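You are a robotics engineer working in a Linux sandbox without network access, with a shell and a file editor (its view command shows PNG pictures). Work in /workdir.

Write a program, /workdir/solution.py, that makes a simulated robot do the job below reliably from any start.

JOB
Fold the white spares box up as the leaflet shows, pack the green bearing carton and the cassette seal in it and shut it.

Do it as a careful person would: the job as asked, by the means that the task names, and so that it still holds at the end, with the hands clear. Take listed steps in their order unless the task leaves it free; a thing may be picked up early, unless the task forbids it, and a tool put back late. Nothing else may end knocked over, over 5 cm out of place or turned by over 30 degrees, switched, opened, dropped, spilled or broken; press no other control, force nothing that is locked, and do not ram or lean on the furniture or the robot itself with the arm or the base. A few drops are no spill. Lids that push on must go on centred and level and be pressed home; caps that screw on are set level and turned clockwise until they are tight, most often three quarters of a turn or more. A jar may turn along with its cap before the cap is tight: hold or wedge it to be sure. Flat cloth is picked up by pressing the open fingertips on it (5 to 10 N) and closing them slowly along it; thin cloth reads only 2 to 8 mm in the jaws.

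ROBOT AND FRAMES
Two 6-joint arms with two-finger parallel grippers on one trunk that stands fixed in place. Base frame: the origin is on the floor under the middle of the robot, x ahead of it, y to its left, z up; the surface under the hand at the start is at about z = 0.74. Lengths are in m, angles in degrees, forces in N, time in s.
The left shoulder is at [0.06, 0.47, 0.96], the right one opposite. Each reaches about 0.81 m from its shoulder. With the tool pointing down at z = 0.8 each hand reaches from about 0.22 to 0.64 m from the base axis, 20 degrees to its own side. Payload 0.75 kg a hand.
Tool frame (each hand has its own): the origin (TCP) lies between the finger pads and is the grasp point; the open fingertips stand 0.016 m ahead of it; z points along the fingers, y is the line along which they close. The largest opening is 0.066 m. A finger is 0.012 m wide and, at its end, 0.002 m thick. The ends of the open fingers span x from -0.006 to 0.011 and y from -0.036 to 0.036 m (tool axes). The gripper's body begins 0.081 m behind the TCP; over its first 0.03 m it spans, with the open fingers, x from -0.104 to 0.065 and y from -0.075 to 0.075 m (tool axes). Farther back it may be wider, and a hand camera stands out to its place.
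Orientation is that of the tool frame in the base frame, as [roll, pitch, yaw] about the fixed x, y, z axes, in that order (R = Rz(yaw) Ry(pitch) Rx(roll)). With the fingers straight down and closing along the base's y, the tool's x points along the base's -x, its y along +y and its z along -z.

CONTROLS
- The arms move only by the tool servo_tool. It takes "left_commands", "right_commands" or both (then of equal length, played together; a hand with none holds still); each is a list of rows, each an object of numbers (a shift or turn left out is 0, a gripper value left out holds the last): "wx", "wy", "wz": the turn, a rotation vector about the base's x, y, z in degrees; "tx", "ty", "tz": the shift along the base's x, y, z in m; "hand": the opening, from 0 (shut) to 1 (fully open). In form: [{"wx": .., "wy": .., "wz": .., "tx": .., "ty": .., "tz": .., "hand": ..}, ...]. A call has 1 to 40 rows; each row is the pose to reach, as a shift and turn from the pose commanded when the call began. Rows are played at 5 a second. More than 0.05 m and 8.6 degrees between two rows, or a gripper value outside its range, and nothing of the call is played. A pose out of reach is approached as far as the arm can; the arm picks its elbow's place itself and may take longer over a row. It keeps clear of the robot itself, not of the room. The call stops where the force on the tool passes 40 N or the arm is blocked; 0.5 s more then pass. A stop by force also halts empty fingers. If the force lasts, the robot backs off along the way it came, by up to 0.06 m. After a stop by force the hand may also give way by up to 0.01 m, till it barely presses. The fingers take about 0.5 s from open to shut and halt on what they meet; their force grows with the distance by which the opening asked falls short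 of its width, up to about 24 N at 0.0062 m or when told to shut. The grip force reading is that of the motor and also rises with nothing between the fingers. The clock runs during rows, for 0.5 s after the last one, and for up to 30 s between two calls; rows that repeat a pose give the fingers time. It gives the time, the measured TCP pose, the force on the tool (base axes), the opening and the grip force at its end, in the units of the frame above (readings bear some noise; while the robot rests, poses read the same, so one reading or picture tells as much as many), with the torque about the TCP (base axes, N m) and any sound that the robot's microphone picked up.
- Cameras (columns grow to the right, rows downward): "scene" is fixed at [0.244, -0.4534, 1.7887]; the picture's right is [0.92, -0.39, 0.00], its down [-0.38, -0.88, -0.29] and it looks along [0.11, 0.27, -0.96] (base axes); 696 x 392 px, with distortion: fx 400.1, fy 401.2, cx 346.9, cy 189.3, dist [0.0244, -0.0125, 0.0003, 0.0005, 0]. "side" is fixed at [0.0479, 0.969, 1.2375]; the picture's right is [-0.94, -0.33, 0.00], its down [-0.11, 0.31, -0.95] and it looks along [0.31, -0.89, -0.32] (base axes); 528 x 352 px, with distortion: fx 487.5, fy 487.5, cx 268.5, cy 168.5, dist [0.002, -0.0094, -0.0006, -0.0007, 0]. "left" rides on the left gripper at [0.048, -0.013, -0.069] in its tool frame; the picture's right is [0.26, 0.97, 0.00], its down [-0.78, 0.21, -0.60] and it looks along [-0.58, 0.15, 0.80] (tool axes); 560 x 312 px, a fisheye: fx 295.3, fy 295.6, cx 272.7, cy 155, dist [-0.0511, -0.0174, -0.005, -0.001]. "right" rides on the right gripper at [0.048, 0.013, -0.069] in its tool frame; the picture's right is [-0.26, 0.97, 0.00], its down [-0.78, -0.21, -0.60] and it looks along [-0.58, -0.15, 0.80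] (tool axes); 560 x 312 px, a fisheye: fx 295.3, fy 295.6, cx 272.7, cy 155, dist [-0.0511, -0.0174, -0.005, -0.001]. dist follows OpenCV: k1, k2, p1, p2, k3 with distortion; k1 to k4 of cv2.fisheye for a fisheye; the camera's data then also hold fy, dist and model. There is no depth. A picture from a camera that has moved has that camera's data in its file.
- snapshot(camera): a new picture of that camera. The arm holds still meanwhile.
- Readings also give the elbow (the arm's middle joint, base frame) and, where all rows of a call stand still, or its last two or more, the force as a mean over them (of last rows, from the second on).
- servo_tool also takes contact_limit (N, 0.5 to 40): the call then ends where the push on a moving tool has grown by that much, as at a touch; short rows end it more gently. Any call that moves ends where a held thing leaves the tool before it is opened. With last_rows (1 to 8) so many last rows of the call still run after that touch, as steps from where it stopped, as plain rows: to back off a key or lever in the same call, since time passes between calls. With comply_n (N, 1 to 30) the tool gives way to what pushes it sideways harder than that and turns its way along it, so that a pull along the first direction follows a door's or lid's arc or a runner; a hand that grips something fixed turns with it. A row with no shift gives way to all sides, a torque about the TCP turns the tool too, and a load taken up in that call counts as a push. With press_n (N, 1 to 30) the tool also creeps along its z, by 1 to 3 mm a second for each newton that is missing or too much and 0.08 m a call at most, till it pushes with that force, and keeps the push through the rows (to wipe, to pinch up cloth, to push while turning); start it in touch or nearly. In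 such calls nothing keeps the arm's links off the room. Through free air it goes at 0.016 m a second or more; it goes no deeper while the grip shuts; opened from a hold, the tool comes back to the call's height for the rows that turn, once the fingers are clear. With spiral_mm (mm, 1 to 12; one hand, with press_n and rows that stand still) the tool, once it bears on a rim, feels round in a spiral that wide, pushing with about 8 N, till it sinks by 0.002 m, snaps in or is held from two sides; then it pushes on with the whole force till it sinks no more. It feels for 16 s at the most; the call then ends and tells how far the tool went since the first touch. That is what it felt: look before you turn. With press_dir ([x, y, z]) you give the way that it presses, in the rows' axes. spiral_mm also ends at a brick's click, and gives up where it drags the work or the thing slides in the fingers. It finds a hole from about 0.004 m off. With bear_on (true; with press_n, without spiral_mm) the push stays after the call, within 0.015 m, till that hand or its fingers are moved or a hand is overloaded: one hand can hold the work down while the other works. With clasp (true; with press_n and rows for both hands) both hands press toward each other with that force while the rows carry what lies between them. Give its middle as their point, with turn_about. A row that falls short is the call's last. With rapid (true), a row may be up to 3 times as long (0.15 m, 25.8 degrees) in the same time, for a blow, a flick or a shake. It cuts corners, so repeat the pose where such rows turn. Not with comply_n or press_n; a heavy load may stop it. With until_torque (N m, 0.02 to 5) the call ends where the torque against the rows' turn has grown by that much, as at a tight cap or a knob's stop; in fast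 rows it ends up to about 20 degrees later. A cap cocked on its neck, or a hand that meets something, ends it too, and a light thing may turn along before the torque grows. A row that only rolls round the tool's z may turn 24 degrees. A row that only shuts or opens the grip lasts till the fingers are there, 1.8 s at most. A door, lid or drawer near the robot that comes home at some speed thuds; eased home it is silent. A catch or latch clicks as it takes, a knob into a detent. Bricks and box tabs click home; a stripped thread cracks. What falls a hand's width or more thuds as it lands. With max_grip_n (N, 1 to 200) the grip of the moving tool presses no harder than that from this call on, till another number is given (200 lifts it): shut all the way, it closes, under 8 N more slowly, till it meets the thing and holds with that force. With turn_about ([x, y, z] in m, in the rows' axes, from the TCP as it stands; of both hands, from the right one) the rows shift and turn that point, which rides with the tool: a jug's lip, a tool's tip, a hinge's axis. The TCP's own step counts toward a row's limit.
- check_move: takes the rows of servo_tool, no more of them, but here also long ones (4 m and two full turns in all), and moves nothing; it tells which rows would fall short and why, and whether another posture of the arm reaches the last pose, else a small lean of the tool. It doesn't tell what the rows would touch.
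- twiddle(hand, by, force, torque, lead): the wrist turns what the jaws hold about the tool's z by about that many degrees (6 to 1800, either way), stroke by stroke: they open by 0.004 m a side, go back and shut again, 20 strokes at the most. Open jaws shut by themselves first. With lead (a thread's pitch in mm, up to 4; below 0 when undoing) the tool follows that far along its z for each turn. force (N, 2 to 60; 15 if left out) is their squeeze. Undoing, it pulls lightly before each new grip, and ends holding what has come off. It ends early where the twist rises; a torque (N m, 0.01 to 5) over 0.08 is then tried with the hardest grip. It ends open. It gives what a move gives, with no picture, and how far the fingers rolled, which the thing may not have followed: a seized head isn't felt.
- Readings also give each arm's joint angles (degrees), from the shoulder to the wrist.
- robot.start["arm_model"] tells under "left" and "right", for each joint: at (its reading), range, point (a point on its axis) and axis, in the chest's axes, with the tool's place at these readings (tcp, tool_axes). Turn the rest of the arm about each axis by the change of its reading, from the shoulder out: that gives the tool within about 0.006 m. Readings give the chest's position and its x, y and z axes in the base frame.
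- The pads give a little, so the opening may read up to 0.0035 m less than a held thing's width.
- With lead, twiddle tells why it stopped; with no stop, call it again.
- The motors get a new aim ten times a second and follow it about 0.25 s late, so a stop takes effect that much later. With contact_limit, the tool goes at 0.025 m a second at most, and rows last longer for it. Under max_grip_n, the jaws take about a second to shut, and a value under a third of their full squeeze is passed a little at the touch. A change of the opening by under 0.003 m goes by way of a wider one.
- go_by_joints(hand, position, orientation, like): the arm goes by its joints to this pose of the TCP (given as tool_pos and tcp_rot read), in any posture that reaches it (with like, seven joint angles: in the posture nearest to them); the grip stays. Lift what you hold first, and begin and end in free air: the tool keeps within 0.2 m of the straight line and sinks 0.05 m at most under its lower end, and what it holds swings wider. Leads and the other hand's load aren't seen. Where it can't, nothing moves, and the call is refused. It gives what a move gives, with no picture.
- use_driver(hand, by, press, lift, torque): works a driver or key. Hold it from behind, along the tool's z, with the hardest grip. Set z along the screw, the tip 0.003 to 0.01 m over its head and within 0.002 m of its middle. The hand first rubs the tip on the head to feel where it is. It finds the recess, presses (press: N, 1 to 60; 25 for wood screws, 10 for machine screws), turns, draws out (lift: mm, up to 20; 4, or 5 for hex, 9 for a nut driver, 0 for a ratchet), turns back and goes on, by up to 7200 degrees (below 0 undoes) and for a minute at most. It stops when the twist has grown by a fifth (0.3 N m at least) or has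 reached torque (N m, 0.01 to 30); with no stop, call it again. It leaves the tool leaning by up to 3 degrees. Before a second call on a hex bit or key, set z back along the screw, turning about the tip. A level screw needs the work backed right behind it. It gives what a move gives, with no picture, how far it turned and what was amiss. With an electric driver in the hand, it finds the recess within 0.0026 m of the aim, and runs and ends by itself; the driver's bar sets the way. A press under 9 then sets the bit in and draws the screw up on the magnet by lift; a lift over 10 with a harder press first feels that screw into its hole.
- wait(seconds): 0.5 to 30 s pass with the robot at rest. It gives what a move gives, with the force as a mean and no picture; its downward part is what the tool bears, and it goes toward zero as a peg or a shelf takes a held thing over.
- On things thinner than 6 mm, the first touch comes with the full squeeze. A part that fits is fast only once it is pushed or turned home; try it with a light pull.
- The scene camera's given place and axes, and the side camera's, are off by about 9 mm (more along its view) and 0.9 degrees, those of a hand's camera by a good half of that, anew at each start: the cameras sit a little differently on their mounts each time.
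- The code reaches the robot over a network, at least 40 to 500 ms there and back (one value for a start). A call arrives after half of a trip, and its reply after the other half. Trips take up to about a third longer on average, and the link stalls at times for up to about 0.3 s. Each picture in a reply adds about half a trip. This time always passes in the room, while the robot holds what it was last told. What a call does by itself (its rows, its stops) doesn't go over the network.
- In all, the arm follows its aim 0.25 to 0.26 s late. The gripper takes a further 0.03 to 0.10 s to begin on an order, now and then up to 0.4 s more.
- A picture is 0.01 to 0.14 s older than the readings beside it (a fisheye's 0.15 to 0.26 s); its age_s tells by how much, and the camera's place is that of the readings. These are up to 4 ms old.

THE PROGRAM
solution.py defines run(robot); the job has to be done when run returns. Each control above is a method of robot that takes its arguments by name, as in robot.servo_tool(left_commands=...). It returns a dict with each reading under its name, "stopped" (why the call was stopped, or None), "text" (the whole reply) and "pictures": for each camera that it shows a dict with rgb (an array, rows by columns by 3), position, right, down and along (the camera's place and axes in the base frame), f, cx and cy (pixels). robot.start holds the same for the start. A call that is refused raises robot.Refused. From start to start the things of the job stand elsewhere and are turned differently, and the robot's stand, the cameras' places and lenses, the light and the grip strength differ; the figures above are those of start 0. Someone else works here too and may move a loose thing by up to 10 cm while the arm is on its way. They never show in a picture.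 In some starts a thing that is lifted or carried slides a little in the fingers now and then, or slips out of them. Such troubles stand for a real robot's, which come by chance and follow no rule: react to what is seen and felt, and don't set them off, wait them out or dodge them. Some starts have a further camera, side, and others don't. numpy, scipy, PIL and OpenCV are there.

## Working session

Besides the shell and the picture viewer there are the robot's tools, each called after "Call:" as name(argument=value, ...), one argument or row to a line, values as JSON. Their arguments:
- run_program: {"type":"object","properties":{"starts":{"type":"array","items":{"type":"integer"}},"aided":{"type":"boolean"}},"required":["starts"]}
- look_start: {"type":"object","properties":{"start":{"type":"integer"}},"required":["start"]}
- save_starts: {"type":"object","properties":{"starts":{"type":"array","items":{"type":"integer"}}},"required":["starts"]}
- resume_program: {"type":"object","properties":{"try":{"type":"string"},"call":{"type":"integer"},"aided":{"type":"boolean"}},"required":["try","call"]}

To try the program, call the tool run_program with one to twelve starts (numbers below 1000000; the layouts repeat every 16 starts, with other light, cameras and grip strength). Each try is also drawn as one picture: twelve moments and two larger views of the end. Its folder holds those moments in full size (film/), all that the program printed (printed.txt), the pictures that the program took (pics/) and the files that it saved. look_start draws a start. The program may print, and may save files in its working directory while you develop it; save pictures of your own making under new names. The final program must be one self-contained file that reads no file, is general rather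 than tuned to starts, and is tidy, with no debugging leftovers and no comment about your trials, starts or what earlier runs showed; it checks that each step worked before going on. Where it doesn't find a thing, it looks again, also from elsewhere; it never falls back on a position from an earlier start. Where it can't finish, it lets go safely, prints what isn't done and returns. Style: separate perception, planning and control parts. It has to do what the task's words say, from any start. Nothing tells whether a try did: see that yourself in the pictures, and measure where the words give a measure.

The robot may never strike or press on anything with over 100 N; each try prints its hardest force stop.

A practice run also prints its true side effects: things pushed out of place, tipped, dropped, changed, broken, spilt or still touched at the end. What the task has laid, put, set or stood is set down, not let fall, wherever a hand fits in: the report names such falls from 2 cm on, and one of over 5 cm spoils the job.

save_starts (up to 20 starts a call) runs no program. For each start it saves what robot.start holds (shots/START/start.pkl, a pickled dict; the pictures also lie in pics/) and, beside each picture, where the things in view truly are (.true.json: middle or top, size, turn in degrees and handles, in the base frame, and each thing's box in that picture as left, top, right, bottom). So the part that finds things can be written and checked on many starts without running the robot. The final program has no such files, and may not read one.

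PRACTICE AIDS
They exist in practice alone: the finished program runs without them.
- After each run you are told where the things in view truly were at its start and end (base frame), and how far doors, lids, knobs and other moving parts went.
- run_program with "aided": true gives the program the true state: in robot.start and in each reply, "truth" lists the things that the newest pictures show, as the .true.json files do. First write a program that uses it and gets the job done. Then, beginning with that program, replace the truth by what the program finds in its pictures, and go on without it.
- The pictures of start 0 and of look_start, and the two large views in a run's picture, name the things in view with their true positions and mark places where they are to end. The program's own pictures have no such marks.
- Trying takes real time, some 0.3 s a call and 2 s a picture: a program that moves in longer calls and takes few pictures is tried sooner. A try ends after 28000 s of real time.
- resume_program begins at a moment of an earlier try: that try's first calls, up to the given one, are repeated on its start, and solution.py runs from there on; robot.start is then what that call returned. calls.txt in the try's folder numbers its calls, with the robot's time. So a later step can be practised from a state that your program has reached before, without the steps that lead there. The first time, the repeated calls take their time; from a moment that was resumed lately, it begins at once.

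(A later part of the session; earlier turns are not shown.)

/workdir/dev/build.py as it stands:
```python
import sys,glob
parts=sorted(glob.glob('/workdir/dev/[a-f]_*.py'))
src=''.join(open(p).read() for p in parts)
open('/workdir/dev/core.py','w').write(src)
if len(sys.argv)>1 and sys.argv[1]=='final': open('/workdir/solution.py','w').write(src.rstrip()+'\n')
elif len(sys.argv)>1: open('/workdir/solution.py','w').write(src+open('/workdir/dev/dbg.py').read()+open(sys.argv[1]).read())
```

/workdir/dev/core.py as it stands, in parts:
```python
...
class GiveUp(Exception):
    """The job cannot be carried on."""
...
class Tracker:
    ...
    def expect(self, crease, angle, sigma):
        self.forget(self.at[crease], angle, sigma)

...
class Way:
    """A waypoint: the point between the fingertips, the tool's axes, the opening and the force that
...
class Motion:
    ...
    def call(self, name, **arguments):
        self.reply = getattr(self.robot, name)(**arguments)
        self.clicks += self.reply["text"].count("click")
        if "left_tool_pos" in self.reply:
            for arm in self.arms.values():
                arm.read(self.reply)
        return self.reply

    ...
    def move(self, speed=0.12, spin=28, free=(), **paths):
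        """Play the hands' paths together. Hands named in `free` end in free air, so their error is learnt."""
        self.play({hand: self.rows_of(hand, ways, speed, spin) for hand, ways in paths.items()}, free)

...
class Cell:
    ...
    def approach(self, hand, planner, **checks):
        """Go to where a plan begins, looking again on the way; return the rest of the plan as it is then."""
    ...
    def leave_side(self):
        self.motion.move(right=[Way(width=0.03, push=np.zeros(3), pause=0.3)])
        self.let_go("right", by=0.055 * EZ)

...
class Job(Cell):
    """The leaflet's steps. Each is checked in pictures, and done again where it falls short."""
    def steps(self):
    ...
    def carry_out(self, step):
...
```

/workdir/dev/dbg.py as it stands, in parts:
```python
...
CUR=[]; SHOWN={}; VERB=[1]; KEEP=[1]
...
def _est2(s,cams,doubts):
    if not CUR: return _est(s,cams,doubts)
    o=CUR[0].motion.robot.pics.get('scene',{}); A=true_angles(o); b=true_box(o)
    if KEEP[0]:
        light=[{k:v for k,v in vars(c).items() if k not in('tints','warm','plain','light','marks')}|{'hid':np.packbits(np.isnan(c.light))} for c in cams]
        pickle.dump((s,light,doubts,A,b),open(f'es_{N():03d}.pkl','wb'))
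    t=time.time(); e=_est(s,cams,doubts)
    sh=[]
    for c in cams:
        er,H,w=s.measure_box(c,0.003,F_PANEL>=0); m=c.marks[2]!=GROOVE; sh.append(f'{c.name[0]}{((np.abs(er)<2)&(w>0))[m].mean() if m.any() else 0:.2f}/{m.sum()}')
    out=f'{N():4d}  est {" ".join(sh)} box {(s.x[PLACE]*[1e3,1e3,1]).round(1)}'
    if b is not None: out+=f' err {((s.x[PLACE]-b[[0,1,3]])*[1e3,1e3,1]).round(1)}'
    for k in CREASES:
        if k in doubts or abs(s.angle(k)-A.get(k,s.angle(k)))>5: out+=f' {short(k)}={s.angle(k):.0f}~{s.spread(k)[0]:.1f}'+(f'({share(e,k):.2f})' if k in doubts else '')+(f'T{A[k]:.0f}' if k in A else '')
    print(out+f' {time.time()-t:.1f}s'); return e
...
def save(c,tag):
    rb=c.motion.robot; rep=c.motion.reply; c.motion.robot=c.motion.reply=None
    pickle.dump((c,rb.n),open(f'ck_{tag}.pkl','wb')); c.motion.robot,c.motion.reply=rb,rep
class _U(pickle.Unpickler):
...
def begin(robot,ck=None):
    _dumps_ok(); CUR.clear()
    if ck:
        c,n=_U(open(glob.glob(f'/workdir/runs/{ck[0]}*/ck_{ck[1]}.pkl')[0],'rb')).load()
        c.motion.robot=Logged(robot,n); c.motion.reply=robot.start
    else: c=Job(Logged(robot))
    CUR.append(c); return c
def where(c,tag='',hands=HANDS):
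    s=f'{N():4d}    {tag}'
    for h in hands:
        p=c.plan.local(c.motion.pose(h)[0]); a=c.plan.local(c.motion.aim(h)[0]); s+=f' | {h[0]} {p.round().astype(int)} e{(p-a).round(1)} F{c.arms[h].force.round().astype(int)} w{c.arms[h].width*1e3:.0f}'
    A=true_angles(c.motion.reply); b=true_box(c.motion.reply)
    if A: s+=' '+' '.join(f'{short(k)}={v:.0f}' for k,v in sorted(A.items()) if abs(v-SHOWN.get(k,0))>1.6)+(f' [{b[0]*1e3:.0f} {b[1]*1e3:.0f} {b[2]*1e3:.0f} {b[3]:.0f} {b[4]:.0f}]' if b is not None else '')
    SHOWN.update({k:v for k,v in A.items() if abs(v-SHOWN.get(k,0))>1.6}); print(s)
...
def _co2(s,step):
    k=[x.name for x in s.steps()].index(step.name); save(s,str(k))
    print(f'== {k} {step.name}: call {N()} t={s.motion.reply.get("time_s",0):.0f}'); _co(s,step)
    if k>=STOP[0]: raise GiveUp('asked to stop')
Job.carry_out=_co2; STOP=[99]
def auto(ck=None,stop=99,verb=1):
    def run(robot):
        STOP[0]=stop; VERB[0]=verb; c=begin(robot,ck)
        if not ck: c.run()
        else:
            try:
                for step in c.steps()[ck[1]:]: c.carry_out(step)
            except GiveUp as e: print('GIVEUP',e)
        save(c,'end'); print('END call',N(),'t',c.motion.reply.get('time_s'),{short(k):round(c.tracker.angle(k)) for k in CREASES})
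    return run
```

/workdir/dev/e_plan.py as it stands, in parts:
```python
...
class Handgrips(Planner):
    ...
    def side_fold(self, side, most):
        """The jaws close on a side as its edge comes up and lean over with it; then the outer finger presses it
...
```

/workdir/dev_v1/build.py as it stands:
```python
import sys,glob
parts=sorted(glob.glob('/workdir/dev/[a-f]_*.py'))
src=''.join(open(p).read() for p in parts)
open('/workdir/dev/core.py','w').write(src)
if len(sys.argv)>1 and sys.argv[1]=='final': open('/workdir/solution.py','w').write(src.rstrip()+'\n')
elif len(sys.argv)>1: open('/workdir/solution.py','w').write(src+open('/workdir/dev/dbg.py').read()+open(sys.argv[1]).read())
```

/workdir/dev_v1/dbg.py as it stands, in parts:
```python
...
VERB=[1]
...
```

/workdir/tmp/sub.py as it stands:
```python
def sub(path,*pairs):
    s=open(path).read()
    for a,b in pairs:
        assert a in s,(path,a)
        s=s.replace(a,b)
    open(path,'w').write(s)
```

```bash
cd /workdir; for s in 2 4 13; do echo "#### $s"; grep -v "est s[0-9./]* [lr][0-9./]* box [^=]*$" runs/047_start$s/printed.txt | sed -e 's/box \[[^]]*\] //' -e 's/  */ /g' | cut -c1-170 | awk '/== 4/{exit} {print}' | head -64; done
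```

```text
#### 2
 17 est s1.00/328 err [4.9 3.3 0.4] 0.1s
 17 bearing carton by scene: True q0.31 [ 0.5966 0.2394 -23. ] true ([0.59, 0.235, 0.754], 68.0)
 17 cassette seal by scene: True q0.36 [0.5068 0.2774 0. ] true ([0.503, 0.275, 0.752], -115.0)
== 0 crease the near side: call 17 t=0
 28 mv | l [-30 178 1] e[ 0.1 2.6 -2.6] F[ 1 -2 13] w0 | r [ -1 -127 5] e[-1.3 -1.8 2. ] F[ 0 -1 22] w0 [404 -57 741 29 0]
 33 est s1.00/327 err [6.5 4.5 0.4] 0.1s
 47 mv | l [-72 178 4] e[-0.1 0.7 -1.4] F[ 1 -1 11] w0 | r [ 1 -125 4] e[1.2 0.1 1.7] F[ 2 0 21] w0 [435 -231 741 -12 0]
 52 est s1.00/327 err [6.8 4.3 0.2] 0.1s
 58 mv | l [-112 84 1] e[-2. 0.3 -2.3] F[ 2 -3 18] w0 [419 -237 742 -19 0]
 67 mv | r [122 62 7] e[-0.8 -2.1 2.2] F[-13 -5 15] w64 [419 -236 742 -19 0]
 68 mv | r [112 64 10] e[-1.6 -0.2 3.4] F[18 -4 -5] w66 [418 -235 742 -19 0]
 70 mv | r [93 78 68] e[-14.4 14.2 7. ] F[ 1 -6 5] w66 back=4 far=2 front=4 near=19 [414 -232 773 -18 19]
 72 mv | r [122 64 8] e[-1.2 0.1 1.8] F[-14 -5 6] w65 back=0 front=0 [413 -240 741 -21 0]
 76 est s0.99/325 err [ 7.3 5. -0.1] near=16~1.2(0.94)T19 0.1s
== 1 crease the far side: call 76 t=0
 85 mv | r [105 91 4] e[-1.5 -1.5 0.5] F[-8 -3 28] w0 far=-0 [414 -239 742 -21 0]
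 93 mv | l [-97 79 78] e[-0.9 0.4 -2.1] F[ 0 -2 3] w66 back=2 far=12 fw=3 front=3 near=26 [416 -241 761 -21 12]
 95 mv | l [-130 79 24] e[-0.3 0.8 0. ] F[ 4 -9 -7] w66 back=0 far=17 front=1 [423 -242 741 -23 0]
 100 est s0.99/325 err [7.6 4.7 0.6] far=10~2.1(0.97) near=21~1.3(0.93)T25 0.1s
 102 est s0.98/324 r0.81/125 err [6.8 4.7 0.6] far=16~0.9(0.82) near=22~1.2(0.90)T25 0.2s
== 2 raise the far side: call 103 t=281
 110 mv | r [98 0 38] e[ 0.9 -0.5 -0.4] F[-8 -4 2] w4 far=78 [424 -239 752 -23 6]
 111 mv | r [98 0 38] e[ 1.1 -0.4 -0.4] F[-6 -2 1] w30 far=71 [424 -238 742 -23 0]
 114 est s0.97/318 err [6.6 4.8 0.4] far=57~1.7(0.97)T67 0.4s
 116 est s0.90/317 r0.98/128 err [6.9 5.2 0.4] far=66~0.8(0.76)T67 0.2s
 124 mv | r [99 0 35] e[1.6 0. 0.7] F[-8 -4 0] w4 far=77 [426 -236 755 -24 7]
 125 mv | r [99 0 35] e[1.7 0. 0.7] F[-4 -1 1] w30 far=72 [426 -236 742 -24 0]
 128 est s0.97/318 err [ 6.8 5.3 -0. ] far=60~1.6(0.92) 0.4s
 130 est s0.90/315 r0.98/126 err [7. 5.8 0. ] far=69~0.7(0.78) 0.2s
 139 mv | r [98 -2 34] e[ 0.7 -1.8 -0.1] F[-10 -3 1] w4 far=80 near=24 [424 -234 749 -24 4]
 140 mv | r [97 -1 34] e[ 0.2 -0.7 -0.2] F[-9 -3 2] w30 far=71 [424 -234 742 -24 0]
 143 est s0.92/317 err [7.4 5.5 0.9] far=61~1.6(0.79)T70 0.4s
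 145 est s0.91/315 r0.98/127 err [7.7 5.8 0.9] far=70~0.7(0.84)T70 0.2s
 160 mv | l [-73 178 3] e[-1.3 0. -2. ] F[ 2 -2 12] w0 | r [ 3 -123 4] e[3.1 1.9 1.5] F[ 0 1 26] w0 [422 -233 741 -24 0]
 ! 161 stopped in row 5 (right hand): the force on the tool passed its limit at 40 N (t []
setback: stopped in row 5 (right hand): the force on the tool passed its limit at 40 N (the readings are from after the stop); the commanded pose is now the measured one
 162 mv | l [-81 171 4] e[1.2 1.6 0.5] F[-1 0 -1] w16 [423 -235 742 -22 0]
 164 mv | r [ 7 -125 5] e[0.8 0.1 0.1] F[ 1 0 -1] w16 [423 -234 742 -22 0]
 168 est s0.91/314 err [6.8 5.6 0.3] 0.1s
 175 mv | r [98 -1 33] e[ 0.9 -1.2 -1.8] F[-9 -4 1] w4 far=78 [424 -232 751 -24 5]
 176 mv | r [98 -1 33] e[ 0.8 -0.8 -1.8] F[-6 -2 1] w30 far=72 fw=1 [424 -232 742 -23 0]
 179 est s0.89/317 err [7.7 5.7 0.1] far=62~1.8(0.59) 0.4s
 181 est s0.90/314 r0.97/129 err [7.8 5.8 0.2] far=72~0.7(0.78) 0.2s
 189 mv | r [99 -1 35] e[ 2.1 -0.5 0.7] F[-8 -4 2] w5 far=78 [421 -226 742 -23 0]
 190 mv | r [98 1 35] e[1.1 0.7 0.8] F[-6 -3 1] w30 far=73 [425 -226 741 -23 0]
 193 est s0.92/314 err [6.9 5.1 0.2] far=75~1.5(0.76) 0.1s
 195 est s0.92/314 r0.98/109 err [6.9 5.3 0.2] far=74~0.9(0.87) 0.1s
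Stopped: five tries were not enough to raise the far side. Not done: raise the far side; raise the near side; fold in the far back ear; fold in the near back ear; fold in
END call 196 t 587.2 {'front': 0, 'rim': 0, 'inner': 0, 'back': 0, 'lid': 0, 'flap': 0, 'far': 74, 'ffe': 0, 'fbe': 0, 'fw': 1, 'near': 22, 'nfe': 0, 'nbe': 0, 'nw': 0}
#### 4
 17 est s0.84/328 err [ 2.1 -5.2 -0.4] 0.1s
 17 bearing carton by scene: True q0.42 [0.5131 0.2954 2. ] true ([0.505, 0.299, 0.754], 95.0)
 17 cassette seal by scene: False q0.20 None true ([0.409, 0.296, 0.752], -88.0)
== 0 crease the near side: call 17 t=0
 29 mv | l [-72 180 5] e[-1.4 0.5 1. ] F[ 0 -1 14] w0 | r [ 0 -125 4] e[-0. -0.1 1.2] F[ 1 0 21] w0 [414 -90 741 -40 0]
 34 est s1.00/314 err [-0.9 -4. -0.8] 0.1s
 34 cassette seal by scene: False q0.20 None true ([0.409, 0.296, 0.752], -88.0)
 43 mv | l [-106 83 7] e[2. 0.7 1.7] F[ 2 -6 22] w0 [425 -235 742 -17 0]
 49 mv | r [124 62 7] e[ 1.4 -2.1 2.3] F[-18 -6 10] w65 [425 -234 742 -17 0]
 50 mv | r [112 64 10] e[-1.9 0.4 3.1] F[20 -3 -5] w66 [424 -234 742 -17 0]
 52 mv | r [103 70 71] e[-3.5 5.4 10.1] F[ 2 -8 5] w66 back=3 far=2 front=3 near=14 [423 -230 765 -15 14]
 54 mv | r [123 65 7] e[0.3 0.8 1.8] F[-12 -4 3] w66 back=-0 front=0 near=17 [412 -218 742 -11 0]
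 58 est s1.00/325 err [-1. -4.1 -1.1] near=9~2.5(0.97)T17 0.1s
 58 cassette seal by scene: True q0.26 [ 0.2107 -0.3839 0. ] true ([0.409, 0.296, 0.752], -88.0)
 60 est s1.00/325 r0.94/83 err [-0.6 -3.7 -1. ] near=15~1.2(0.95)T17 0.2s
== 1 crease the far side: call 61 t=169
 75 mv | l [-72 178 6] e[-0.2 0.8 1.5] F[-4 7 21] w0 | r [ 1 -124 3] e[ 1. 0.6 -0.1] F[ 1 1 22] w0 [411 -218 741 -11 0]
 80 est s0.99/317 err [ 0.1 -4. -0.9] 0.1s
 80 cassette seal by scene: True q0.27 [ 0.2015 -0.4133 0. ] true ([0.409, 0.296, 0.752], -88.0)
 86 mv | r [114 93 3] e[2.7 0.9 0.2] F[ 4 4 24] w0 far=-0 [431 -233 742 -16 0]
 tip_up left room 6 tilt 49 to -32 br -90 tip [-104. 81. 24.] joints:6(b0) table:8(b3) (0.0s)
 tip_up left room 5 tilt 49 to -32 br -90 tip [-104. 81. 24.] joints:5(b0) table:8(b3) (0.0s)
 99 mv | l [-98 84 74] e[-0.7 2.6 -5.7] F[ 0 -1 3] w66 back=3 far=12 fw=3 front=3 near=22 [434 -236 762 -15 12]
 101 mv | l [-129 84 23] e[ 1.7 3.1 -0.5] F[ 4 -8 -7] w66 back=-0 far=18 front=1 [435 -239 742 -16 0]
 106 est s0.99/318 err [ 0.8 -4.5 -1.2] far=5~2.4(0.97) near=19~1.4(0.97)T22 0.1s
 106 cassette seal by scene: False q0.20 [ 0.2015 -0.4133 0. ] true ([0.409, 0.296, 0.752], -88.0)
 108 est s0.99/318 r0.79/123 err [ 0.1 -4.9 -1.1] far=16~1.0(0.83) near=21~1.2(0.97)T22 0.2s
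== 2 raise the far side: call 109 t=299
 117 mv | r [101 1 42] e[3.7 0.8 3. ] F[-11 -5 1] w4 far=84 [436 -237 742 -17 0]
 118 mv | r [101 1 42] e[3.7 1.1 3. ] F[-9 -4 1] w30 far=78 [436 -237 741 -17 0]
 121 est s1.00/303 err [-0.4 -5. -0.3] far=80~0.8(0.97) 0.1s
 121 cassette seal by scene: False q0.20 [ 0.2015 -0.4133 0. ] true ([0.409, 0.296, 0.752], -88.0)
 129 mv | r [97 0 34] e[-0. -0.3 -0.1] F[-10 -4 1] w4 far=83 fw=1 [435 -234 743 -17 1]
 130 mv | r [97 0 34] e[ 0.2 0.3 -0.4] F[-11 -4 1] w30 far=78 [435 -234 742 -17 0]
 133 est s0.99/304 err [ 0.1 -4.7 -0.5] far=80~0.8(0.95) 0.1s
 133 cassette seal by scene: False q0.20 [ 0.2015 -0.4133 0. ] true ([0.409, 0.296, 0.752], -88.0)
== 3 raise the near side: call 133 t=0
 140 mv | r [-97 -1 34] e[-0.3 -1. -1. ] F[ 6 6 -4] w4 near=76 [438 -230 754 -17 7]
 141 mv | r [-97 -1 33] e[-0.1 -1.4 -1.4] F[ 6 6 -4] w30 near=71 [438 -231 741 -17 0]
 144 est s1.00/294 err [ 0.2 -5.6 -1. ] near=67~0.8(0.97)T67 0.3s
 144 cassette seal by scene: False q0.20 [ 0.2015 -0.4133 0. ] true ([0.409, 0.296, 0.752], -88.0)
 151 mv | r [-97 0 34] e[ 0.1 -0. -0.6] F[ 7 6 -4] w4 near=81 [447 -226 744 -18 1]
 152 mv | r [-97 -1 35] e[ 0.2 -0.8 0.3] F[ 4 4 -5] w30 near=68 [446 -226 741 -18 0]
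 155 est s1.00/299 err [-0.5 -5.6 -0.5] near=68~0.7(0.97)T68 0.3s
 155 cassette seal by scene: False q0.20 [ 0.2015 -0.4133 0. ] true ([0.409, 0.296, 0.752], -88.0)
 160 mv | r [ 97 -21 21] e[-0.4 -0.9 0.9] F[6 2 0] w2 far=87 [448 -226 742 -18 0]
 161 mv | r [ 84 -29 21] e[ 1.9 -1. 1. ] F[12 5 0] w2 [433 -229 741 -18 0]
 162 mv | r [ 98 -20 21] e[ 0.5 -0.1 1. ] F[10 4 -4] w30 far=78 [433 -229 741 -18 0]
 165 est s1.00/290 err [-0.2 -4.9 -0.9] 0.1s
 165 cassette seal by scene: False q0.20 [ 0.2015 -0.4133 0. ] true ([0.409, 0.296, 0.752], -88.0)
 172 mv | r [-97 0 34] e[ 0.2 -0.2 -0.2] F[ 7 6 -4] w4 near=80 [438 -226 747 -18 3]
 173 mv | r [-96 0 34] e[ 0.9 0.3 -0. ] F[ 6 6 -5] w30 near=71 [438 -226 742 -18 0]
 176 est s1.00/293 err [-0.2 -5.4 -1.1] near=70~0.7(0.97)T71 0.3s
 176 cassette seal by scene: True q0.21 [ 0.2056 -0.4066 0. ] true ([0.409, 0.296, 0.752], -88.0)
 183 mv | r [-99 1 34] e[-2.3 0.6 -0.4] F[ 8 5 -3] w3 near=88 [440 -223 742 -18 0]
 184 mv | r [-100 1 34] e[-2.8 1. -0. ] F[ 4 3 -4] w30 near=83 [439 -222 741 -19 0]
 187 est s0.89/345 err [-0.5 -5.6 -0.2] near=83~0.7(0.60)T83 0.4s
 187 cassette seal by scene: False q0.20 [ 0.2056 -0.4066 0. ] true ([0.409, 0.296, 0.752], -88.0)
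#### 13
 17 est s1.00/328 err [-4.9 1.3 0.4] 0.2s
 17 bearing carton by scene: True q0.47 [ 0.4515 0.0947 -36. ] true ([0.456, 0.095, 0.754], -37.0)
 17 cassette seal by scene: True q0.28 [0.5102 0.1663 0. ] true ([0.518, 0.168, 0.752], 140.0)
== 0 crease the near side: call 17 t=0
 30 mv | l [-73 172 8] e[ 0.6 -4.2 3.5] F[ 0 0 14] w0 | r [ 2 -126 4] e[ 2.1 -1.4 1. ] F[-6 -3 18] w0 [493 -195 741 18 0]
 35 est s1.00/329 err [-4.7 1.9 0.5] 0.1s
 46 mv | l [-72 175 8] e[ 0.4 -1.4 3.1] F[ 0 1 15] w0 | r [ 0 -125 3] e[0. 0.4 0.8] F[-1 0 24] w0 [472 -222 741 -11 0]
 51 est s1.00/329 err [-4.3 2.4 1. ] 0.1s
 58 mv | l [-108 82 9] e[-0.1 -0.2 3.5] F[ 7 -10 20] w0 [459 -220 742 -18 0]
 66 mv | r [125 60 8] e[ 2.2 -2.5 2.1] F[-19 -7 16] w64 [459 -220 742 -18 0]
 67 mv | r [111 59 10] e[-3.2 -3.4 3. ] F[11 -6 -2] w66 [455 -221 742 -19 0]
 69 mv | r [65 85 59] e[-40.2 26. -2.1] F[-9 -4 2] w66 [455 -221 742 -19 0]
 71 mv | r [125 62 8] e[ 2. -0.6 1.7] F[-11 -2 5] w65 [453 -216 741 -19 0]
 75 est s1.00/329 err [-4. 2.2 0.4] near=-1~3.2(0.96) 0.1s
 77 est s1.00/329 r0.82/132 err [-4.3 3.1 0.4] near=1~0.7(0.83) 0.2s
 86 mv | l [-107 81 9] e[ 1.3 -0.9 3.7] F[ 2 -2 23] w0 [453 -217 742 -19 0]
 94 mv | r [124 61 7] e[ 1.2 -2. 2. ] F[-15 -5 11] w65 [453 -216 742 -19 0]
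 95 mv | r [75 85 12] e[-38.5 22.7 4.6] F[ 8 3 -2] w66 [453 -216 741 -19 0]
 97 mv | r [ 25 110 67] e[-44.9 24.9 0.4] F[-8 -4 3] w66 [453 -215 742 -19 0]
 99 mv | r [126 62 8] e[ 2.9 -0.6 1.4] F[-10 -2 2] w66 [456 -213 742 -20 0]
 103 est s1.00/329 err [-3.7 3.1 0.8] near=-1~3.0(0.96) 0.1s
 105 est s1.00/328 r0.82/130 err [-4.2 3.4 0.8] near=1~0.8(0.83) 0.2s
 115 mv | l [-106 81 9] e[ 1.6 -0.9 3.6] F[ 4 -6 21] w0 [457 -214 742 -20 0]
 121 mv | r [124 60 7] e[ 1.2 -2.8 1.9] F[-14 -5 12] w65 [456 -213 742 -20 0]
 122 mv | r [112 60 9] e[-2.2 -2.5 1.5] F[13 -6 -4] w66 [455 -213 742 -20 0]
 124 mv | r [103 62 73] e[-2.2 2.4 6.8] F[ 2 -8 5] w66 back=-2 front=3 near=15 [452 -210 767 -19 15]
 126 mv | r [124 64 8] e[0.9 1. 1.9] F[-13 -4 6] w66 back=0 front=-0 near=20 [440 -196 742 -14 0]
 130 est s1.00/327 err [-3.7 2.6 0.3] near=15~1.6(0.97) 0.1s
 132 est s1.00/327 r0.75/179 err [-4.4 2.3 0.3] near=16~1.1(0.88) 0.2s
== 1 crease the far side: call 133 t=363
 146 mv | l [-68 175 8] e[ 3.6 -2.3 3.3] F[ 0 1 13] w0 | r [ -3 -126 4] e[-2.5 -1.2 1.1] F[ 1 2 22] w0 [440 -196 741 -14 0]
 151 est s1.00/327 err [-4.5 2.1 0.6] 0.1s
 160 mv | r [115 91 3] e[-0.8 0.5 -0.3] F[ 5 4 26] w0 [466 -224 742 -17 0]
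 tip_up left room 1 tilt 46 to -26 br -90 tip [-104. 79. 24.] joints:1(b0) other:50(b23) (0.0s)
 tip_up left room 0 tilt 46 to -26 br -90 tip [-104. 79. 24.] joints:0(b0) other:50(b23) (0.0s)
 171 mv | l [-100 76 77] e[-4. -2.7 -2.8] F[ 0 -1 3] w66 back=2 far=11 front=3 near=27 [467 -226 759 -16 11]
 173 mv | l [-133 77 24] e[-3.5 -1.3 -0.2] F[ 3 -10 -6] w66 back=0 far=16 front=1 [470 -226 741 -18 0]
 178 est s0.90/327 err [-3.3 1.3 0.3] far=6~2.2(0.97) near=23~1.4(0.53) 0.4s
 180 est s0.88/327 r0.80/131 err [-4.1 1.4 0.4] far=16~0.9(0.83) near=23~1.3(0.59) 0.9s
== 2 raise the far side: call 181 t=484
 188 mv | r [ 97 -40 39] e[-0.2 0. -0.6] F[-10 -4 1] w4 far=83 [468 -225 742 -18 0]
 189 mv | r [ 96 -40 39] e[-1.2 -0. -0.7] F[4 0 0] w30 [467 -225 742 -18 0]
 192 est s0.85/312 err [-4.6 1.3 -0.1] far=84~0.8(0.94) 0.1s
== 3 raise the near side: call 192 t=0
 199 mv | r [-98 -40 35] e[-1.1 0.2 0.8] F[2 2 1] w5 far=80 near=78 [474 -223 742 -18 0]
 200 mv | r [-97 -40 36] e[-0.4 0.3 1.3] F[-1 -1 0] w30 near=71 [469 -221 742 -18 0]
 203 est s0.94/298 err [-4.3 1.2 0.6] near=67~0.8(0.69)T67 0.4s
 211 mv | r [-97 -40 34] e[-0.3 0.3 -0.7] F[6 4 1] w5 near=78 [478 -219 742 -19 0]
 212 mv | r [-98 -40 34] e[-0.6 0.4 -0.4] F[ 5 5 -4] w30 near=72 [472 -217 742 -19 0]
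 215 est s0.95/299 err [-4.6 1.1 0.4] near=68~0.8(0.71) 0.4s
 222 mv | r [-97 -43 33] e[ 0.4 -3.4 -1.7] F[7 4 0] w4 near=79 [479 -213 747 -19 3]
 223 mv | r [-97 -43 33] e[-0.3 -3.1 -1.7] F[2 1 0] w30 near=70 [478 -213 742 -19 0]
 226 est s0.96/299 err [-4.4 1. -0.2] near=70~0.8(0.79) 0.4s
 233 mv | r [ 95 -23 15] e[-2.6 -2.8 -5.2] F[6 3 0] w2 far=86 [477 -212 742 -19 0]
 234 mv | r [ 82 -33 16] e[-2.2 -1.1 -3.6] F[12 5 0] w2 [461 -220 743 -18 1]
 235 mv | r [ 95 -21 17] e[-2.2 -1.2 -3.2] F[ 5 2 -5] w30 far=82 [461 -220 742 -18 0]
 238 est s0.93/299 err [-4.1 1.8 -0.2] 0.1s
 245 mv | r [-97 -43 32] e[-0.1 -2.8 -2.2] F[ 6 5 -5] w4 near=80 [463 -216 750 -18 4]
 246 mv | r [-98 -43 32] e[-0.5 -2.7 -2.2] F[1 1 0] w30 near=72 [462 -216 742 -18 0]
 249 est s0.96/299 err [-4.5 1.4 -0.3] near=72~0.8(0.79)T72 0.1s
 256 mv | r [-98 -41 35] e[-1.1 -1.4 1. ] F[ 6 4 -1] w4 near=82 [469 -214 741 -19 0]
 257 mv | r [-99 -42 36] e[-1.5 -1.8 1.3] F[-2 -2 1] w30 near=74 [469 -214 741 -19 0]
 260 est s0.96/301 err [-4. 1.3 0.3] near=74~0.8(0.82) 0.3s
Stopped: five tries were not enough to raise the near side. Not done: raise the near side; fold in the far back ear; fold in the near back ear; fold in the far front ear;
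```

```bash
cd /workdir; ls dev_v1 tmp | head -120; grep -n "def .*side" -A32 dev_v1/[ef]_*.py | sed -n '1,10p'; grep -l "def fold_side\|def side_fold" dev_v1/* tmp/* 2>/dev/null
```

```text
dev_v1:
__pycache__
a_geom.py
b_box.py
base.py
boxm.py
build.py
c_percept.py
core.py
d_control.py
dbg.py
e_plan.py
f_task.py
fake.py
tools.py

tmp:
a.png
cal.py
f0.txt
f1.txt
f2.txt
fing.py
fr.py
lay.py
m0.png
m1.png
m2.png
m3.png
pnp.py
rect.py
s1.py
sagfit.py
st.py
sub.py
t1.py
t2.py
tips.py
v.png
x.py
x_pack.py
dev_v1/e_plan.py:38:    def lean(self, yaw, tilt=0.0, toward=0.0, sideways=0.0):
dev_v1/e_plan.py-39-        """Tool axes in the box's frame, rolled by `sideways` about the level line along `toward`."""
dev_v1/e_plan.py-40-        return self.axes() @ turn(rot_z(toward) @ EX, sideways) @ pointing(yaw, tilt, toward)
dev_v1/e_plan.py-41-
dev_v1/e_plan.py-42-    def hinge(self, crease, **angles):
dev_v1/e_plan.py-43-        """A point on a crease and the direction about which it folds."""
dev_v1/e_plan.py-44-        R, t = self.tracker.frames(**angles)[crease]
dev_v1/e_plan.py-45-        return R @ PANELS[crease].pivot + t, R @ PANELS[crease].axis
dev_v1/e_plan.py-46-
dev_v1/e_plan.py-47-    def joints(self, hand, way):
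dev_v1/core.py
dev_v1/f_task.py
```

```bash
cd /workdir; grep -n "def fold_side" -A42 dev_v1/f_task.py; ls runs/026_start11 runs/027_start11 | head -30; for r in 024 025 026 027 028; do echo == $r; grep -h "far=1[0-9][0-9]\|near=1[0-9][0-9]" runs/${r}_start11/printed.txt | cut -c1-190 | head -14; done
```

```text
142:    def fold_side(self, side, hand="right"):
143-        """Fold a side over with one hand: the jaws close on it as its edge comes up, and then lean over."""
144-        plan, motion, arm = self.plan, self.motion, self.arms[hand]
145-        bearing, rest = 0 if side == "far" else 180, self.tracker.angle(side)
146-        out = plan.axes() @ rot_z(bearing) @ EX
147-        depth = min(50 * np.sin(rest * RAD) - 1.5, 32)
148-        stages = [(angle, 0) for angle in np.linspace(rest, 88, 8)] + [(88 + tilt, tilt) for tilt in np.linspace(6, 50, 6)]
149-        options = []
150-        for yaw, roll, along in product((90, -90), (0, -10, 10, -20, 20), (0, -40, 40)):
151-            def pose(angle, tilt, width=None, clear=0, yaw=yaw, roll=roll, along=along):
152-                R = plan.lean(bearing + yaw, tilt, bearing, roll)
153-                width = depth / np.tan((angle - tilt) * RAD) + 1 if width is None else width
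154-                edge = plan.at(0, along, 1.4 + 50 * np.sin(angle * RAD)) + (0.0965 + 0.05 * np.cos(angle * RAD)) * out
155-                across = R[:, 1] * np.sign(R[:, 1] @ out)
156-                return Way(edge + (depth * R[:, 2] + (clear - width / 2) * across) / 1000, R, width / 1000)
157-            options.append((abs(roll) / 3 + abs(along) / 40, pose, [(pose(*stages[i]), {}) for i in (0, 7, 10, 13)]))
158-        pose = plan.choose(hand, options, enough=10)
159-
160-        def move(*ways, **options):
161-            return motion.move(speed=0.04, spin=20, options=options, **{hand: list(ways)})
162-
163-        astride = pose(rest, 0, 66, 9)
164-        self.hover(hand, astride, 0.03 + depth / 1000)
165-        move(astride, Way(push=-3 * EZ))
166-        self.note("down", [hand])
167-        ways = [pose(*stage) for stage in stages]
168-        for way, short in zip(ways, [0, 0.003] + [0.007] * 12):
169-            way.width = max(way.width - short, 0)
170-        move(*ways)
171-        motion.call("wait", seconds=10)
172-        self.note("held", [hand])
173-        move(*[pose(88 + tilt, tilt, 0) for tilt in (40, 30, 20, 10, 0)])
174-        move(Way(width=0.03, push=0 * EZ), Way())
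175-        self.let_go(hand, by=0.05 * EZ)
176-        self.note("free", [hand])
177-
178-
179-    def shift_box(self, goal, hand="right"):
180-        """Slide the box to `goal` (x, y, heading) by a side wall."""
181-        plan, motion, box = self.plan, self.motion, self.tracker["box"]
182-        start, frames, options = np.array([box[0], box[1], box[5]]), self.tracker.frames(), []
183-        for (s, side), yaw, along, roll in product(((-1, "near"), (1, "far")), (90, -90), (-20, 20), (0, -15, 15)):
184-            R, t = frames[side]
runs/026_start11:
calls.txt
ck_end.pkl
ck_farup.pkl
film
film.png
pics
printed.txt
solution.py

runs/027_start11:
calls.txt
ck_end.pkl
film
film.png
pics
printed.txt
solution.py
== 024
== 025
 85 grip 24 | r [-96.    3.   31.6] e[0. 0. 0.] F[ 1. -1.  1.] w6 near=124 far=44 nw=1 [401 -213 743 -19 1]
 86 held | r [-99.6   3.3  30. ] e[-3.6  0.3 -1.6] F[-0. -1.  2.] w2 near=134 far=44 nw=1 [392 -208 744 -19 2]
== 026
 59 stage 120 | r [80.3 -1.2 36.3] e[ 2.2 -1.2  4.2] F[0. 1. 8.] w7 far=100 near=22 fw=1 [411 -225 741 -17 0]
 60 stage 138 | r [67.4  2.8 25.8] e[-2.3  2.8  0.7] F[2. 2. 8.] w3 far=135 near=22 [416 -223 741 -18 0]
 61 held | r [66.5  2.6 24.9] e[-3.3  2.6 -0.2] F[-0.  0.  8.] w3 far=137 ffe=-4 fbe=-4 near=22 [416 -223 741 -18 0]
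 74 stage 120 | r [-77.1  -0.1  30.4] e[ 2.7 -0.1  1. ] F[-4. -2.  6.] w2 near=120 far=81 fbe=-1 ffe=-1 nw=1 [430 -229 741 -17 0]
 75 stage 138 | r [-69.8  -0.5  24.7] e[ 2.3 -0.5  1.5] F[-7. -2. 12.] w2 near=138 nbe=-2 nfe=-2 far=81 fbe=-1 ffe=-1 nw=1 [430 -229 741 -17 0]
 76 held | r [-69.2  -0.4  24. ] e[ 2.8 -0.4  0.9] F[-4. -1. 10.] w2 near=139 nbe=-7 nfe=-7 far=81 fbe=-1 ffe=-1 nw=1 [430 -229 741 -17 0]
== 027
== 028
```

```bash
cd /workdir; python - <<'E'
import sys; sys.path.insert(0,'tmp')
from sub import sub
sub('dev/dbg.py',
("""    pickle.dump((c,rb.n),open(f'ck_{tag}.pkl','wb'))""","""    c.saved_at=rep.get('time_s',0); pickle.dump((c,rb.n),open(f'ck_{tag}.pkl','wb'))"""),
("""        c,n=_U(open(glob.glob(f'/workdir/runs/{ck[0]}*/ck_{ck[1]}.pkl')[0],'rb')).load()
""","""        c,n=_U(open(ck,'rb')).load()
"""),
("""    k=[x.name for x in s.steps()].index(step.name); save(s,str(k))
""","""    k=[x.name for x in s.steps()].index(step.name)
    if 'time_s' not in s.motion.reply: s.motion.call('wait',seconds=0.5)
    save(s,str(k)); TRIED[0]=0
"""),
("""def auto(ck=None,stop=99,verb=1):
    def run(robot):
        STOP[0]=stop; VERB[0]=verb; c=begin(robot,ck)
        if not ck: c.run()
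        else:
            try:
                for step in c.steps()[ck[1]:]: c.carry_out(step)
""","""_att=Job.attempt; TRIED=[0]; TRIES=[99]
def _att2(s,action,doubts):
    _att(s,action,doubts); TRIED[0]+=bool(doubts)
    if TRIED[0]>=TRIES[0]: raise GiveUp('tries used')
Job.attempt=_att2
_print=print
def print(*a):
    if os.getcwd().endswith('/tmp') and 'workdir' in os.getcwd() or not CUR: return _print(*a)
    with open('log.txt','a') as f: _print(*a,file=f)
    if str(a[0]).startswith(('END','Stopped','GIVEUP','The box','setback')): _print(*(str(x)[:110] for x in a))
def which(robot,runs):
    t=robot.start.get('time_s',0); best=[]
    for run in runs.split():
        for d in glob.glob(f'/workdir/runs/{run}*'):
            for l in open(d+'/log.txt' if os.path.exists(d+'/log.txt') else d+'/printed.txt'):
                if l.startswith('== '): k=int(l.split()[1]); best.append((abs(float(l.split('t=')[-1])-t),f'{d}/ck_{k}.pkl',k))
    return min(best)[1:]
def auto(ck=None,stop=99,verb=1,steps=99,tries=99):
    def run(robot):
        STOP[0]=stop; VERB[0]=verb; TRIES[0]=tries
        path,k=which(robot,ck) if isinstance(ck,str) else ck(robot) if ck else (None,0); c=begin(robot,path); print('from',path)
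        if not ck: c.run()
        else:
            try:
                for step in c.steps()[k:k+steps]: c.carry_out(step)
"""),("t={s.motion.reply.get(\"time_s\",0):.0f}","t={s.motion.reply.get(\"time_s\",0):.2f}"),
("""    pickle.dump((s,light""","""    pickle.dump((s,light"""))
E
cat > tmp/x.py <<'E'
run=auto(ck=lambda r:('/workdir/runs/047_start2/ck_2.pkl',2) if r.start.get('time_s') else ('/workdir/runs/047_start11/ck_3.pkl',3),verb=2,tries=1)
E
python dev/build.py tmp/x.py
```

```text
(no output)
```

Call:
resume_program(
  try="047_start2",
  call=103,
  aided=true,
)

```text
start 2: the program ran to its end; ended at 317 s after 14 calls; force stops 1, the hardest at 40 N; side effects: none; picture: runs/048_start2/film.png
truly, at the start (base frame, m): white spares box middle [0.404, -0.057, 0.741], turned -151.0 degrees; green bearing carton middle [0.59, 0.235, 0.754], turned 68.0 degrees; white spares box inside top [0.404, -0.058, 0.743], turned -151.0 degrees; cassette seal middle [0.503, 0.275, 0.752], turned -115.0 degrees; white spares box right side middle [0.297, -0.116, 0.741], turned to 0.0 degrees (shut 90.0, open 0.0); white spares box right front ear middle [0.236, -0.004, 0.741], turned to -0.0 degrees (shut 90.0, open 0.0); white spares box front wall middle [0.342, 0.054, 0.741], turned to -0.0 degrees (shut 90.0, open 0.0); white spares box inner wall middle [0.315, 0.103, 0.741], turned to 0.0 degrees (shut 90.0, open 0.0); white spares box wall top middle [0.328, 0.079, 0.741], turned to -0.0 degrees (shut 90.0, open 0.0); blue order tray middle [0.547, 0.255, 0.746], turned 65.0 degrees; white spares box left front ear middle [0.448, 0.114, 0.741], turned to -0.0 degrees (shut 90.0, open 0.0); white spares box right back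 ear middle [0.359, -0.226, 0.741], turned to 0.0 degrees (shut 90.0, open 0.0); teal t-shirt middle [0.422, 0.553, 0.794], its own corners (two of the hem, then the upper outer ends) [[0.482, 0.559, 0.746], [0.471, 0.585, 0.745], [0.503, 0.553, 0.758], [0.461, 0.648, 0.783]], the middle of its top edge [0.403, 0.602, 0.848], 10% lying open; white spares box back wall middle [0.465, -0.168, 0.741], turned to -0.0 degrees (shut 90.0, open 0.0); white spares box left side middle [0.51, 0.002, 0.741], turned to 0.0 degrees (shut 90.0, open 0.0); grey laundry tote middle [0.53, 0.54, 0.782], turned -180.0 degrees
truly, at the end (base frame, m): white spares box middle [0.421, -0.241, 0.741], turned 158.0 degrees; green bearing carton middle [0.59, 0.235, 0.754], turned 68.0 degrees; white spares box inside top [0.421, -0.242, 0.743], turned 158.0 degrees; cassette seal middle [0.503, 0.275, 0.752], turned -115.0 degrees; teal t-shirt middle [0.422, 0.553, 0.794], its own corners (two of the hem, then the upper outer ends) [[0.482, 0.559, 0.746], [0.471, 0.585, 0.745], [0.503, 0.553, 0.758], [0.461, 0.648, 0.783]], the middle of its top edge [0.403, 0.602, 0.848], 10% lying open; white spares box lid flap middle [0.282, -0.578, 0.742], turned to 0.1 degrees (shut 90.0, open 0.0); white spares box lid middle [0.327, -0.47, 0.741], turned to 0.0 degrees (shut 90.0, open 0.0); white spares box right lid wing middle [0.222, -0.431, 0.742], turned to 1.3 degrees (shut 90.0, open 0.0); white spares box left lid wing middle [0.429, -0.516, 0.742], turned to 1.4 degrees (shut 90.0, open 0.0); white spares box back wall middle [0.373, -0.358, 0.741], turned to -0.0 degrees (shut 90.0, open 0.0); white spares box right back ear middle [0.263, -0.312, 0.752], turned to 0.1 degrees (shut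 90.0, open 0.0); grey laundry tote middle [0.53, 0.54, 0.782], turned -180.0 degrees; white spares box left back ear middle [0.484, -0.403, 0.75], turned to 0.2 degrees (shut 90.0, open 0.0); red t-shirt middle [0.64, 0.531, 0.796], its own corners (two of the hem, then the upper outer ends) [[0.701, 0.468, 0.745], [0.694, 0.516, 0.746], [0.643, 0.65, 0.745], [0.735, 0.531, 0.745]], the middle of its top edge [0.634, 0.599, 0.817], 12% lying open; white spares box right side middle [0.311, -0.195, 0.752], turned to 24.9 degrees (shut 90.0, open 0.0)
truly, parts that move: white spares box right side turns from 90 (shut) to 0 (open) degrees: 0 at the start, 0 to 47.2 on the way, 24.9 at the end; white spares box right front ear turns from 90 (shut) to 0 (open) degrees: -0 at the start, -0 to 0.9 on the way, 0.7 at the end; white spares box front wall turns from 90 (shut) to 0 (open) degrees: -0 at the start, -0 to 4.2 on the way, 0.4 at the end; white spares box inner wall turns from 90 (shut) to 0 (open) degrees: 0 at the start, 0 to 0.2 on the way, 0.1 at the end; white spares box wall top turns from 90 (shut) to 0 (open) degrees: -0 at the start, -0.2 to -0 on the way, -0.1 at the end; white spares box left front ear turns from 90 (shut) to 0 (open) degrees: -0 at the start, -0 to 1 on the way, 0.8 at the end; white spares box right back ear turns from 90 (shut) to 0 (open) degrees: 0 at the start, 0 to 0.2 on the way, 0.1 at the end; white spares box back wall turns from 90 (shut) to 0 (open) degrees: -0 at the start, -0.1 to 12.2 on the way, -0 at the end
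setback: stopped in row 1 (right hand): the force on the tool passed its limit at 40 N (the readings are from 
GIVEUP tries used
END call 117 t 316.5 {'front': 0, 'rim': 0, 'inner': 0, 'back': 0, 'lid': 0, 'flap': 0, 'far': 18, 'ffe': 0, 'fbe': 0, 'fw': 0, 'ne
```

Call:
resume_program(
  try="047_start11",
  call=134,
  aided=true,
)

```text
start 11: the program ran to its end; ended at 400 s after 5 calls; force stops 0; side effects: none; picture: runs/049_start11/film.png
truly, at the start (base frame, m): white spares box middle [0.476, -0.253, 0.741], turned 171.0 degrees; green bearing carton middle [0.411, 0.088, 0.754], turned -12.0 degrees; white spares box inside top [0.475, -0.254, 0.743], turned 171.0 degrees; cassette seal middle [0.436, 0.18, 0.752], turned 165.0 degrees; white spares box back wall middle [0.455, -0.378, 0.741], turned to -0.0 degrees (shut 90.0, open 0.0); white spares box right side middle [0.356, -0.233, 0.741], turned to 0.0 degrees (shut 90.0, open 0.0); white spares box right back ear middle [0.335, -0.357, 0.741], turned to 0.0 degrees (shut 90.0, open 0.0); white spares box left side middle [0.596, -0.273, 0.741], turned to 0.0 degrees (shut 90.0, open 0.0); white spares box left back ear middle [0.575, -0.397, 0.741], turned to 0.0 degrees (shut 90.0, open 0.0); white spares box lid middle [0.435, -0.498, 0.741], turned to 0.0 degrees (shut 90.0, open 0.0); white spares box front wall middle [0.496, -0.128, 0.741], turned to -0.0 degrees (shut 90.0, open 0.0); blue order tray middle [0.423, 0.134, 0.746], turned -15.0 degrees; white spares box right lid wing middle [0.324, -0.483, 0.741], turned to 0.0 degrees (shut 90.0, open 0.0); white spares box right front ear middle [0.377, -0.107, 0.741], turned to -0.0 degrees (shut 90.0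, open 0.0); white spares box wall top middle [0.501, -0.1, 0.741], turned to -0.0 degrees (shut 90.0, open 0.0); white spares box left lid wing middle [0.545, -0.519, 0.741], turned to 0.0 degrees (shut 90.0, open 0.0)
truly, at the end (base frame, m): white spares box middle [0.438, -0.239, 0.742], turned 162.0 degrees; green bearing carton middle [0.411, 0.088, 0.754], turned -12.0 degrees; white spares box inside top [0.438, -0.24, 0.743], turned 162.0 degrees; cassette seal middle [0.436, 0.18, 0.752], turned 165.0 degrees; teal t-shirt middle [0.423, 0.452, 0.794], its own corners (two of the hem, then the upper outer ends) [[0.483, 0.459, 0.746], [0.472, 0.485, 0.745], [0.504, 0.453, 0.758], [0.461, 0.548, 0.783]], the middle of its top edge [0.403, 0.502, 0.848], 10% lying open; white spares box lid flap middle [0.327, -0.587, 0.741], turned to 0.0 degrees (shut 90.0, open 0.0); white spares box right lid wing middle [0.255, -0.444, 0.742], turned to 1.3 degrees (shut 90.0, open 0.0); white spares box lid middle [0.362, -0.475, 0.741], turned to 0.0 degrees (shut 90.0, open 0.0); white spares box left lid wing middle [0.468, -0.513, 0.742], turned to 1.3 degrees (shut 90.0, open 0.0); white spares box right back ear middle [0.286, -0.322, 0.752], turned to 0.2 degrees (shut 90.0, open 0.0); white spares box back wall middle [0.399, -0.359, 0.742], turned to -0.0 degrees (shut 90.0, open 0.0); white spares box left back ear middle [0.496, -0.39, 0.766], turned to -1.0 degrees (shut 90.0, open 0.0); grey laundry tote middle [0.53, 0.44, 0.782], turned 180.0 degrees; white spares box right side middle [0.324, -0.202, 0.751], turned to 23.4 degrees (shut 90.0, open 0.0); red t-shirt middle [0.64, 0.431, 0.796], its own corners (two of the hem, then the upper outer ends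) [[0.701, 0.368, 0.745], [0.694, 0.415, 0.746], [0.643, 0.55, 0.745], [0.736, 0.431, 0.745]], the middle of its top edge [0.634, 0.498, 0.817], 12% lying open
truly, parts that move: white spares box back wall turns from 90 (shut) to 0 (open) degrees: -0 at the start, -0.1 to 13 on the way, -0 at the end; white spares box right side turns from 90 (shut) to 0 (open) degrees: 0 at the start, -0.1 to 45.5 on the way, 23.4 at the end; white spares box right back ear turns from 90 (shut) to 0 (open) degrees: 0 at the start, 0 to 0.2 on the way, 0.2 at the end; white spares box left side turns from 90 (shut) to 0 (open) degrees: 0 at the start, -0.1 to 136.8 on the way, 81 at the end; white spares box left back ear turns from 90 (shut) to 0 (open) degrees: 0 at the start, -3.6 to 0.3 on the way, -1 at the end; white spares box lid turns from 90 (shut) to 0 (open) degrees: 0 at the start, 0 to 0.1 on the way, 0 at the end; white spares box front wall turns from 90 (shut) to 0 (open) degrees: -0 at the start, -0 to 4.6 on the way, 0 at the end; white spares box right lid wing turns from 90 (shut) to 0 (open) degrees: 0 at the start, 0 to 1.4 on the way, 1.3 at the end
setback: the box is not where it was
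GIVEUP tries used
END call 108 t None {'front': 0, 'rim': 0, 'inner': 0, 'back': 0, 'lid': 0, 'flap': 0, 'far': 86, 'ffe': 0, 'fbe': 0, 'fw': 0, 'ne
```

```bash
cd /workdir; for d in runs/048* runs/049*; do echo $d; sed -e 's/  */ /g' $d/log.txt | cut -c1-160; done
```

```text
runs/048_start2
from /workdir/runs/047_start2/ck_2.pkl
== 2 raise the far side: call 103 t=281.00
 side_fold right room 12 tilt 0 to 90 br 90 tip [121. -0. 3.] joints:17(b0) table:29(b3) (0.0s)
 106 est s0.98/288 r1.00/66 box [ 429.5 -237.1 -22.3] err [6.5 4.9 0.7] 0.1s
 108 w0 | r [119 -1 4] e[-1. -1.3 1.1] F[-2 -2 8] w66 far=17 near=25 [423 -242 741 -23 0]
 109 w1 | r [120 -1 4] e[-1. -1.3 1. ] F[-9 -4 14] w66 [423 -242 741 -23 0]
 ! 110 stopped in row 1 (right hand): the force on the tool passed its limit at 40 N (t []
setback: stopped in row 1 (right hand): the force on the tool passed its limit at 40 N (the readings are from after the stop); the commanded pose is now the mea
 111 w0 | r [119 0 4] e[-0.1 -0. 0.1] F[-2 0 0] w66 far=19 [421 -241 741 -22 0]
 114 est s0.98/324 box [ 427.9 -235.9 -22.1] err [ 6.9 5.1 -0.1] far=18~3.4(0.97) 0.1s
 114 bearing carton by scene: True q0.31 [ 0.5959 0.2412 -23. ] true ([0.59, 0.235, 0.754], 68.0)
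 114 cassette seal by scene: True q0.37 [0.5058 0.2782 0. ] true ([0.503, 0.275, 0.752], -115.0)
 view right room 12 tilt 0 to -178 br -178 tip [181. -13. 159.] joints:21(b0) block3:66(b25) (0.0s)
 116 est s0.98/324 r0.86/173 box [ 428.4 -235.7 -22. ] err [ 7.4 5.3 -0. ] far=18~1.2(0.93) 0.2s
GIVEUP tries used
END call 117 t 316.5 {'front': 0, 'rim': 0, 'inner': 0, 'back': 0, 'lid': 0, 'flap': 0, 'far': 18, 'ffe': 0, 'fbe': 0, 'fw': 0, 'near': 23, 'nfe': 0, 'nbe': 0, 
runs/049_start11
from /workdir/runs/047_start2/ck_2.pkl
== 2 raise the far side: call 103 t=387.00
 side_fold right room 12 tilt 0 to 90 br 90 tip [121. -0. 3.] joints:17(b0) table:29(b3) (0.0s)
 106 est s0.52/237 r0.01/69 box [ 478.3 -203.4 -16.9] err [40.3 35.6 1.1] far=16~1.0T81 0.4s
setback: the box is not where it was
 108 est s0.72/285 box [ 478.6 -202.6 -16.8] err [40.6 36.4 1.2] far=86~1.1(0.89) 0.4s
 108 bearing carton by scene: True q0.36 [ 0.4474 0.121 -10. ] true ([0.411, 0.088, 0.754], -12.0)
 108 cassette seal by scene: False q0.20 [0.506 0.2789 0. ] true ([0.436, 0.18, 0.752], 165.0)
GIVEUP tries used
END call 108 t None {'front': 0, 'rim': 0, 'inner': 0, 'back': 0, 'lid': 0, 'flap': 0, 'far': 86, 'ffe': 0, 'fbe': 0, 'fw': 0, 'near': 22, 'nfe': 0, 'nbe': 0, '
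```

```bash
cd /workdir; tail -12 runs/048_start2/calls.txt | cut -c1-260; grep -n "^16[0-2]" runs/047_start2/calls.txt | cut -c1-300
```

```text
106 287.6 s snapshot
107 288.9 s servo_tool
108 290.8 s servo_tool
109 291.6 s servo_tool
110 292.5 s servo_tool
111 294.1 s servo_tool
112 295.9 s servo_tool
113 302.1 s servo_tool
114 302.2 s snapshot
115 309.4 s servo_tool
116 309.6 s snapshot
117 316.5 s servo_tool
160:160 463.7 s servo_tool
161:161 465.2 s servo_tool
162:162 466.8 s servo_tool
```

```bash
cd /workdir; cat > tmp/x.py <<'E'
run=auto(ck=lambda r:('/workdir/runs/047_start2/ck_2.pkl',2) if r.start.get('time_s')<300 else ('/workdir/runs/047_start11/ck_3.pkl',3),verb=2,tries=1)
def fold_side(self, side, again):
    ways = self.approach("right", lambda: self.plan.side_fold(side, 147))
    P=[*ways[:-4], Way(pause=8), *ways[-4:]]
    _move(self.motion,speed=0.04,spin=20,right=P[:10]); where(self,'88',['right'])
    self.motion.move(speed=0.04, spin=20, right=P[10:])
    self.tracker.expect(side, 87, 5)
    self.leave_side()
Job.fold_side=fold_side
E
python dev/build.py tmp/x.py
```

```text
(no output)
```

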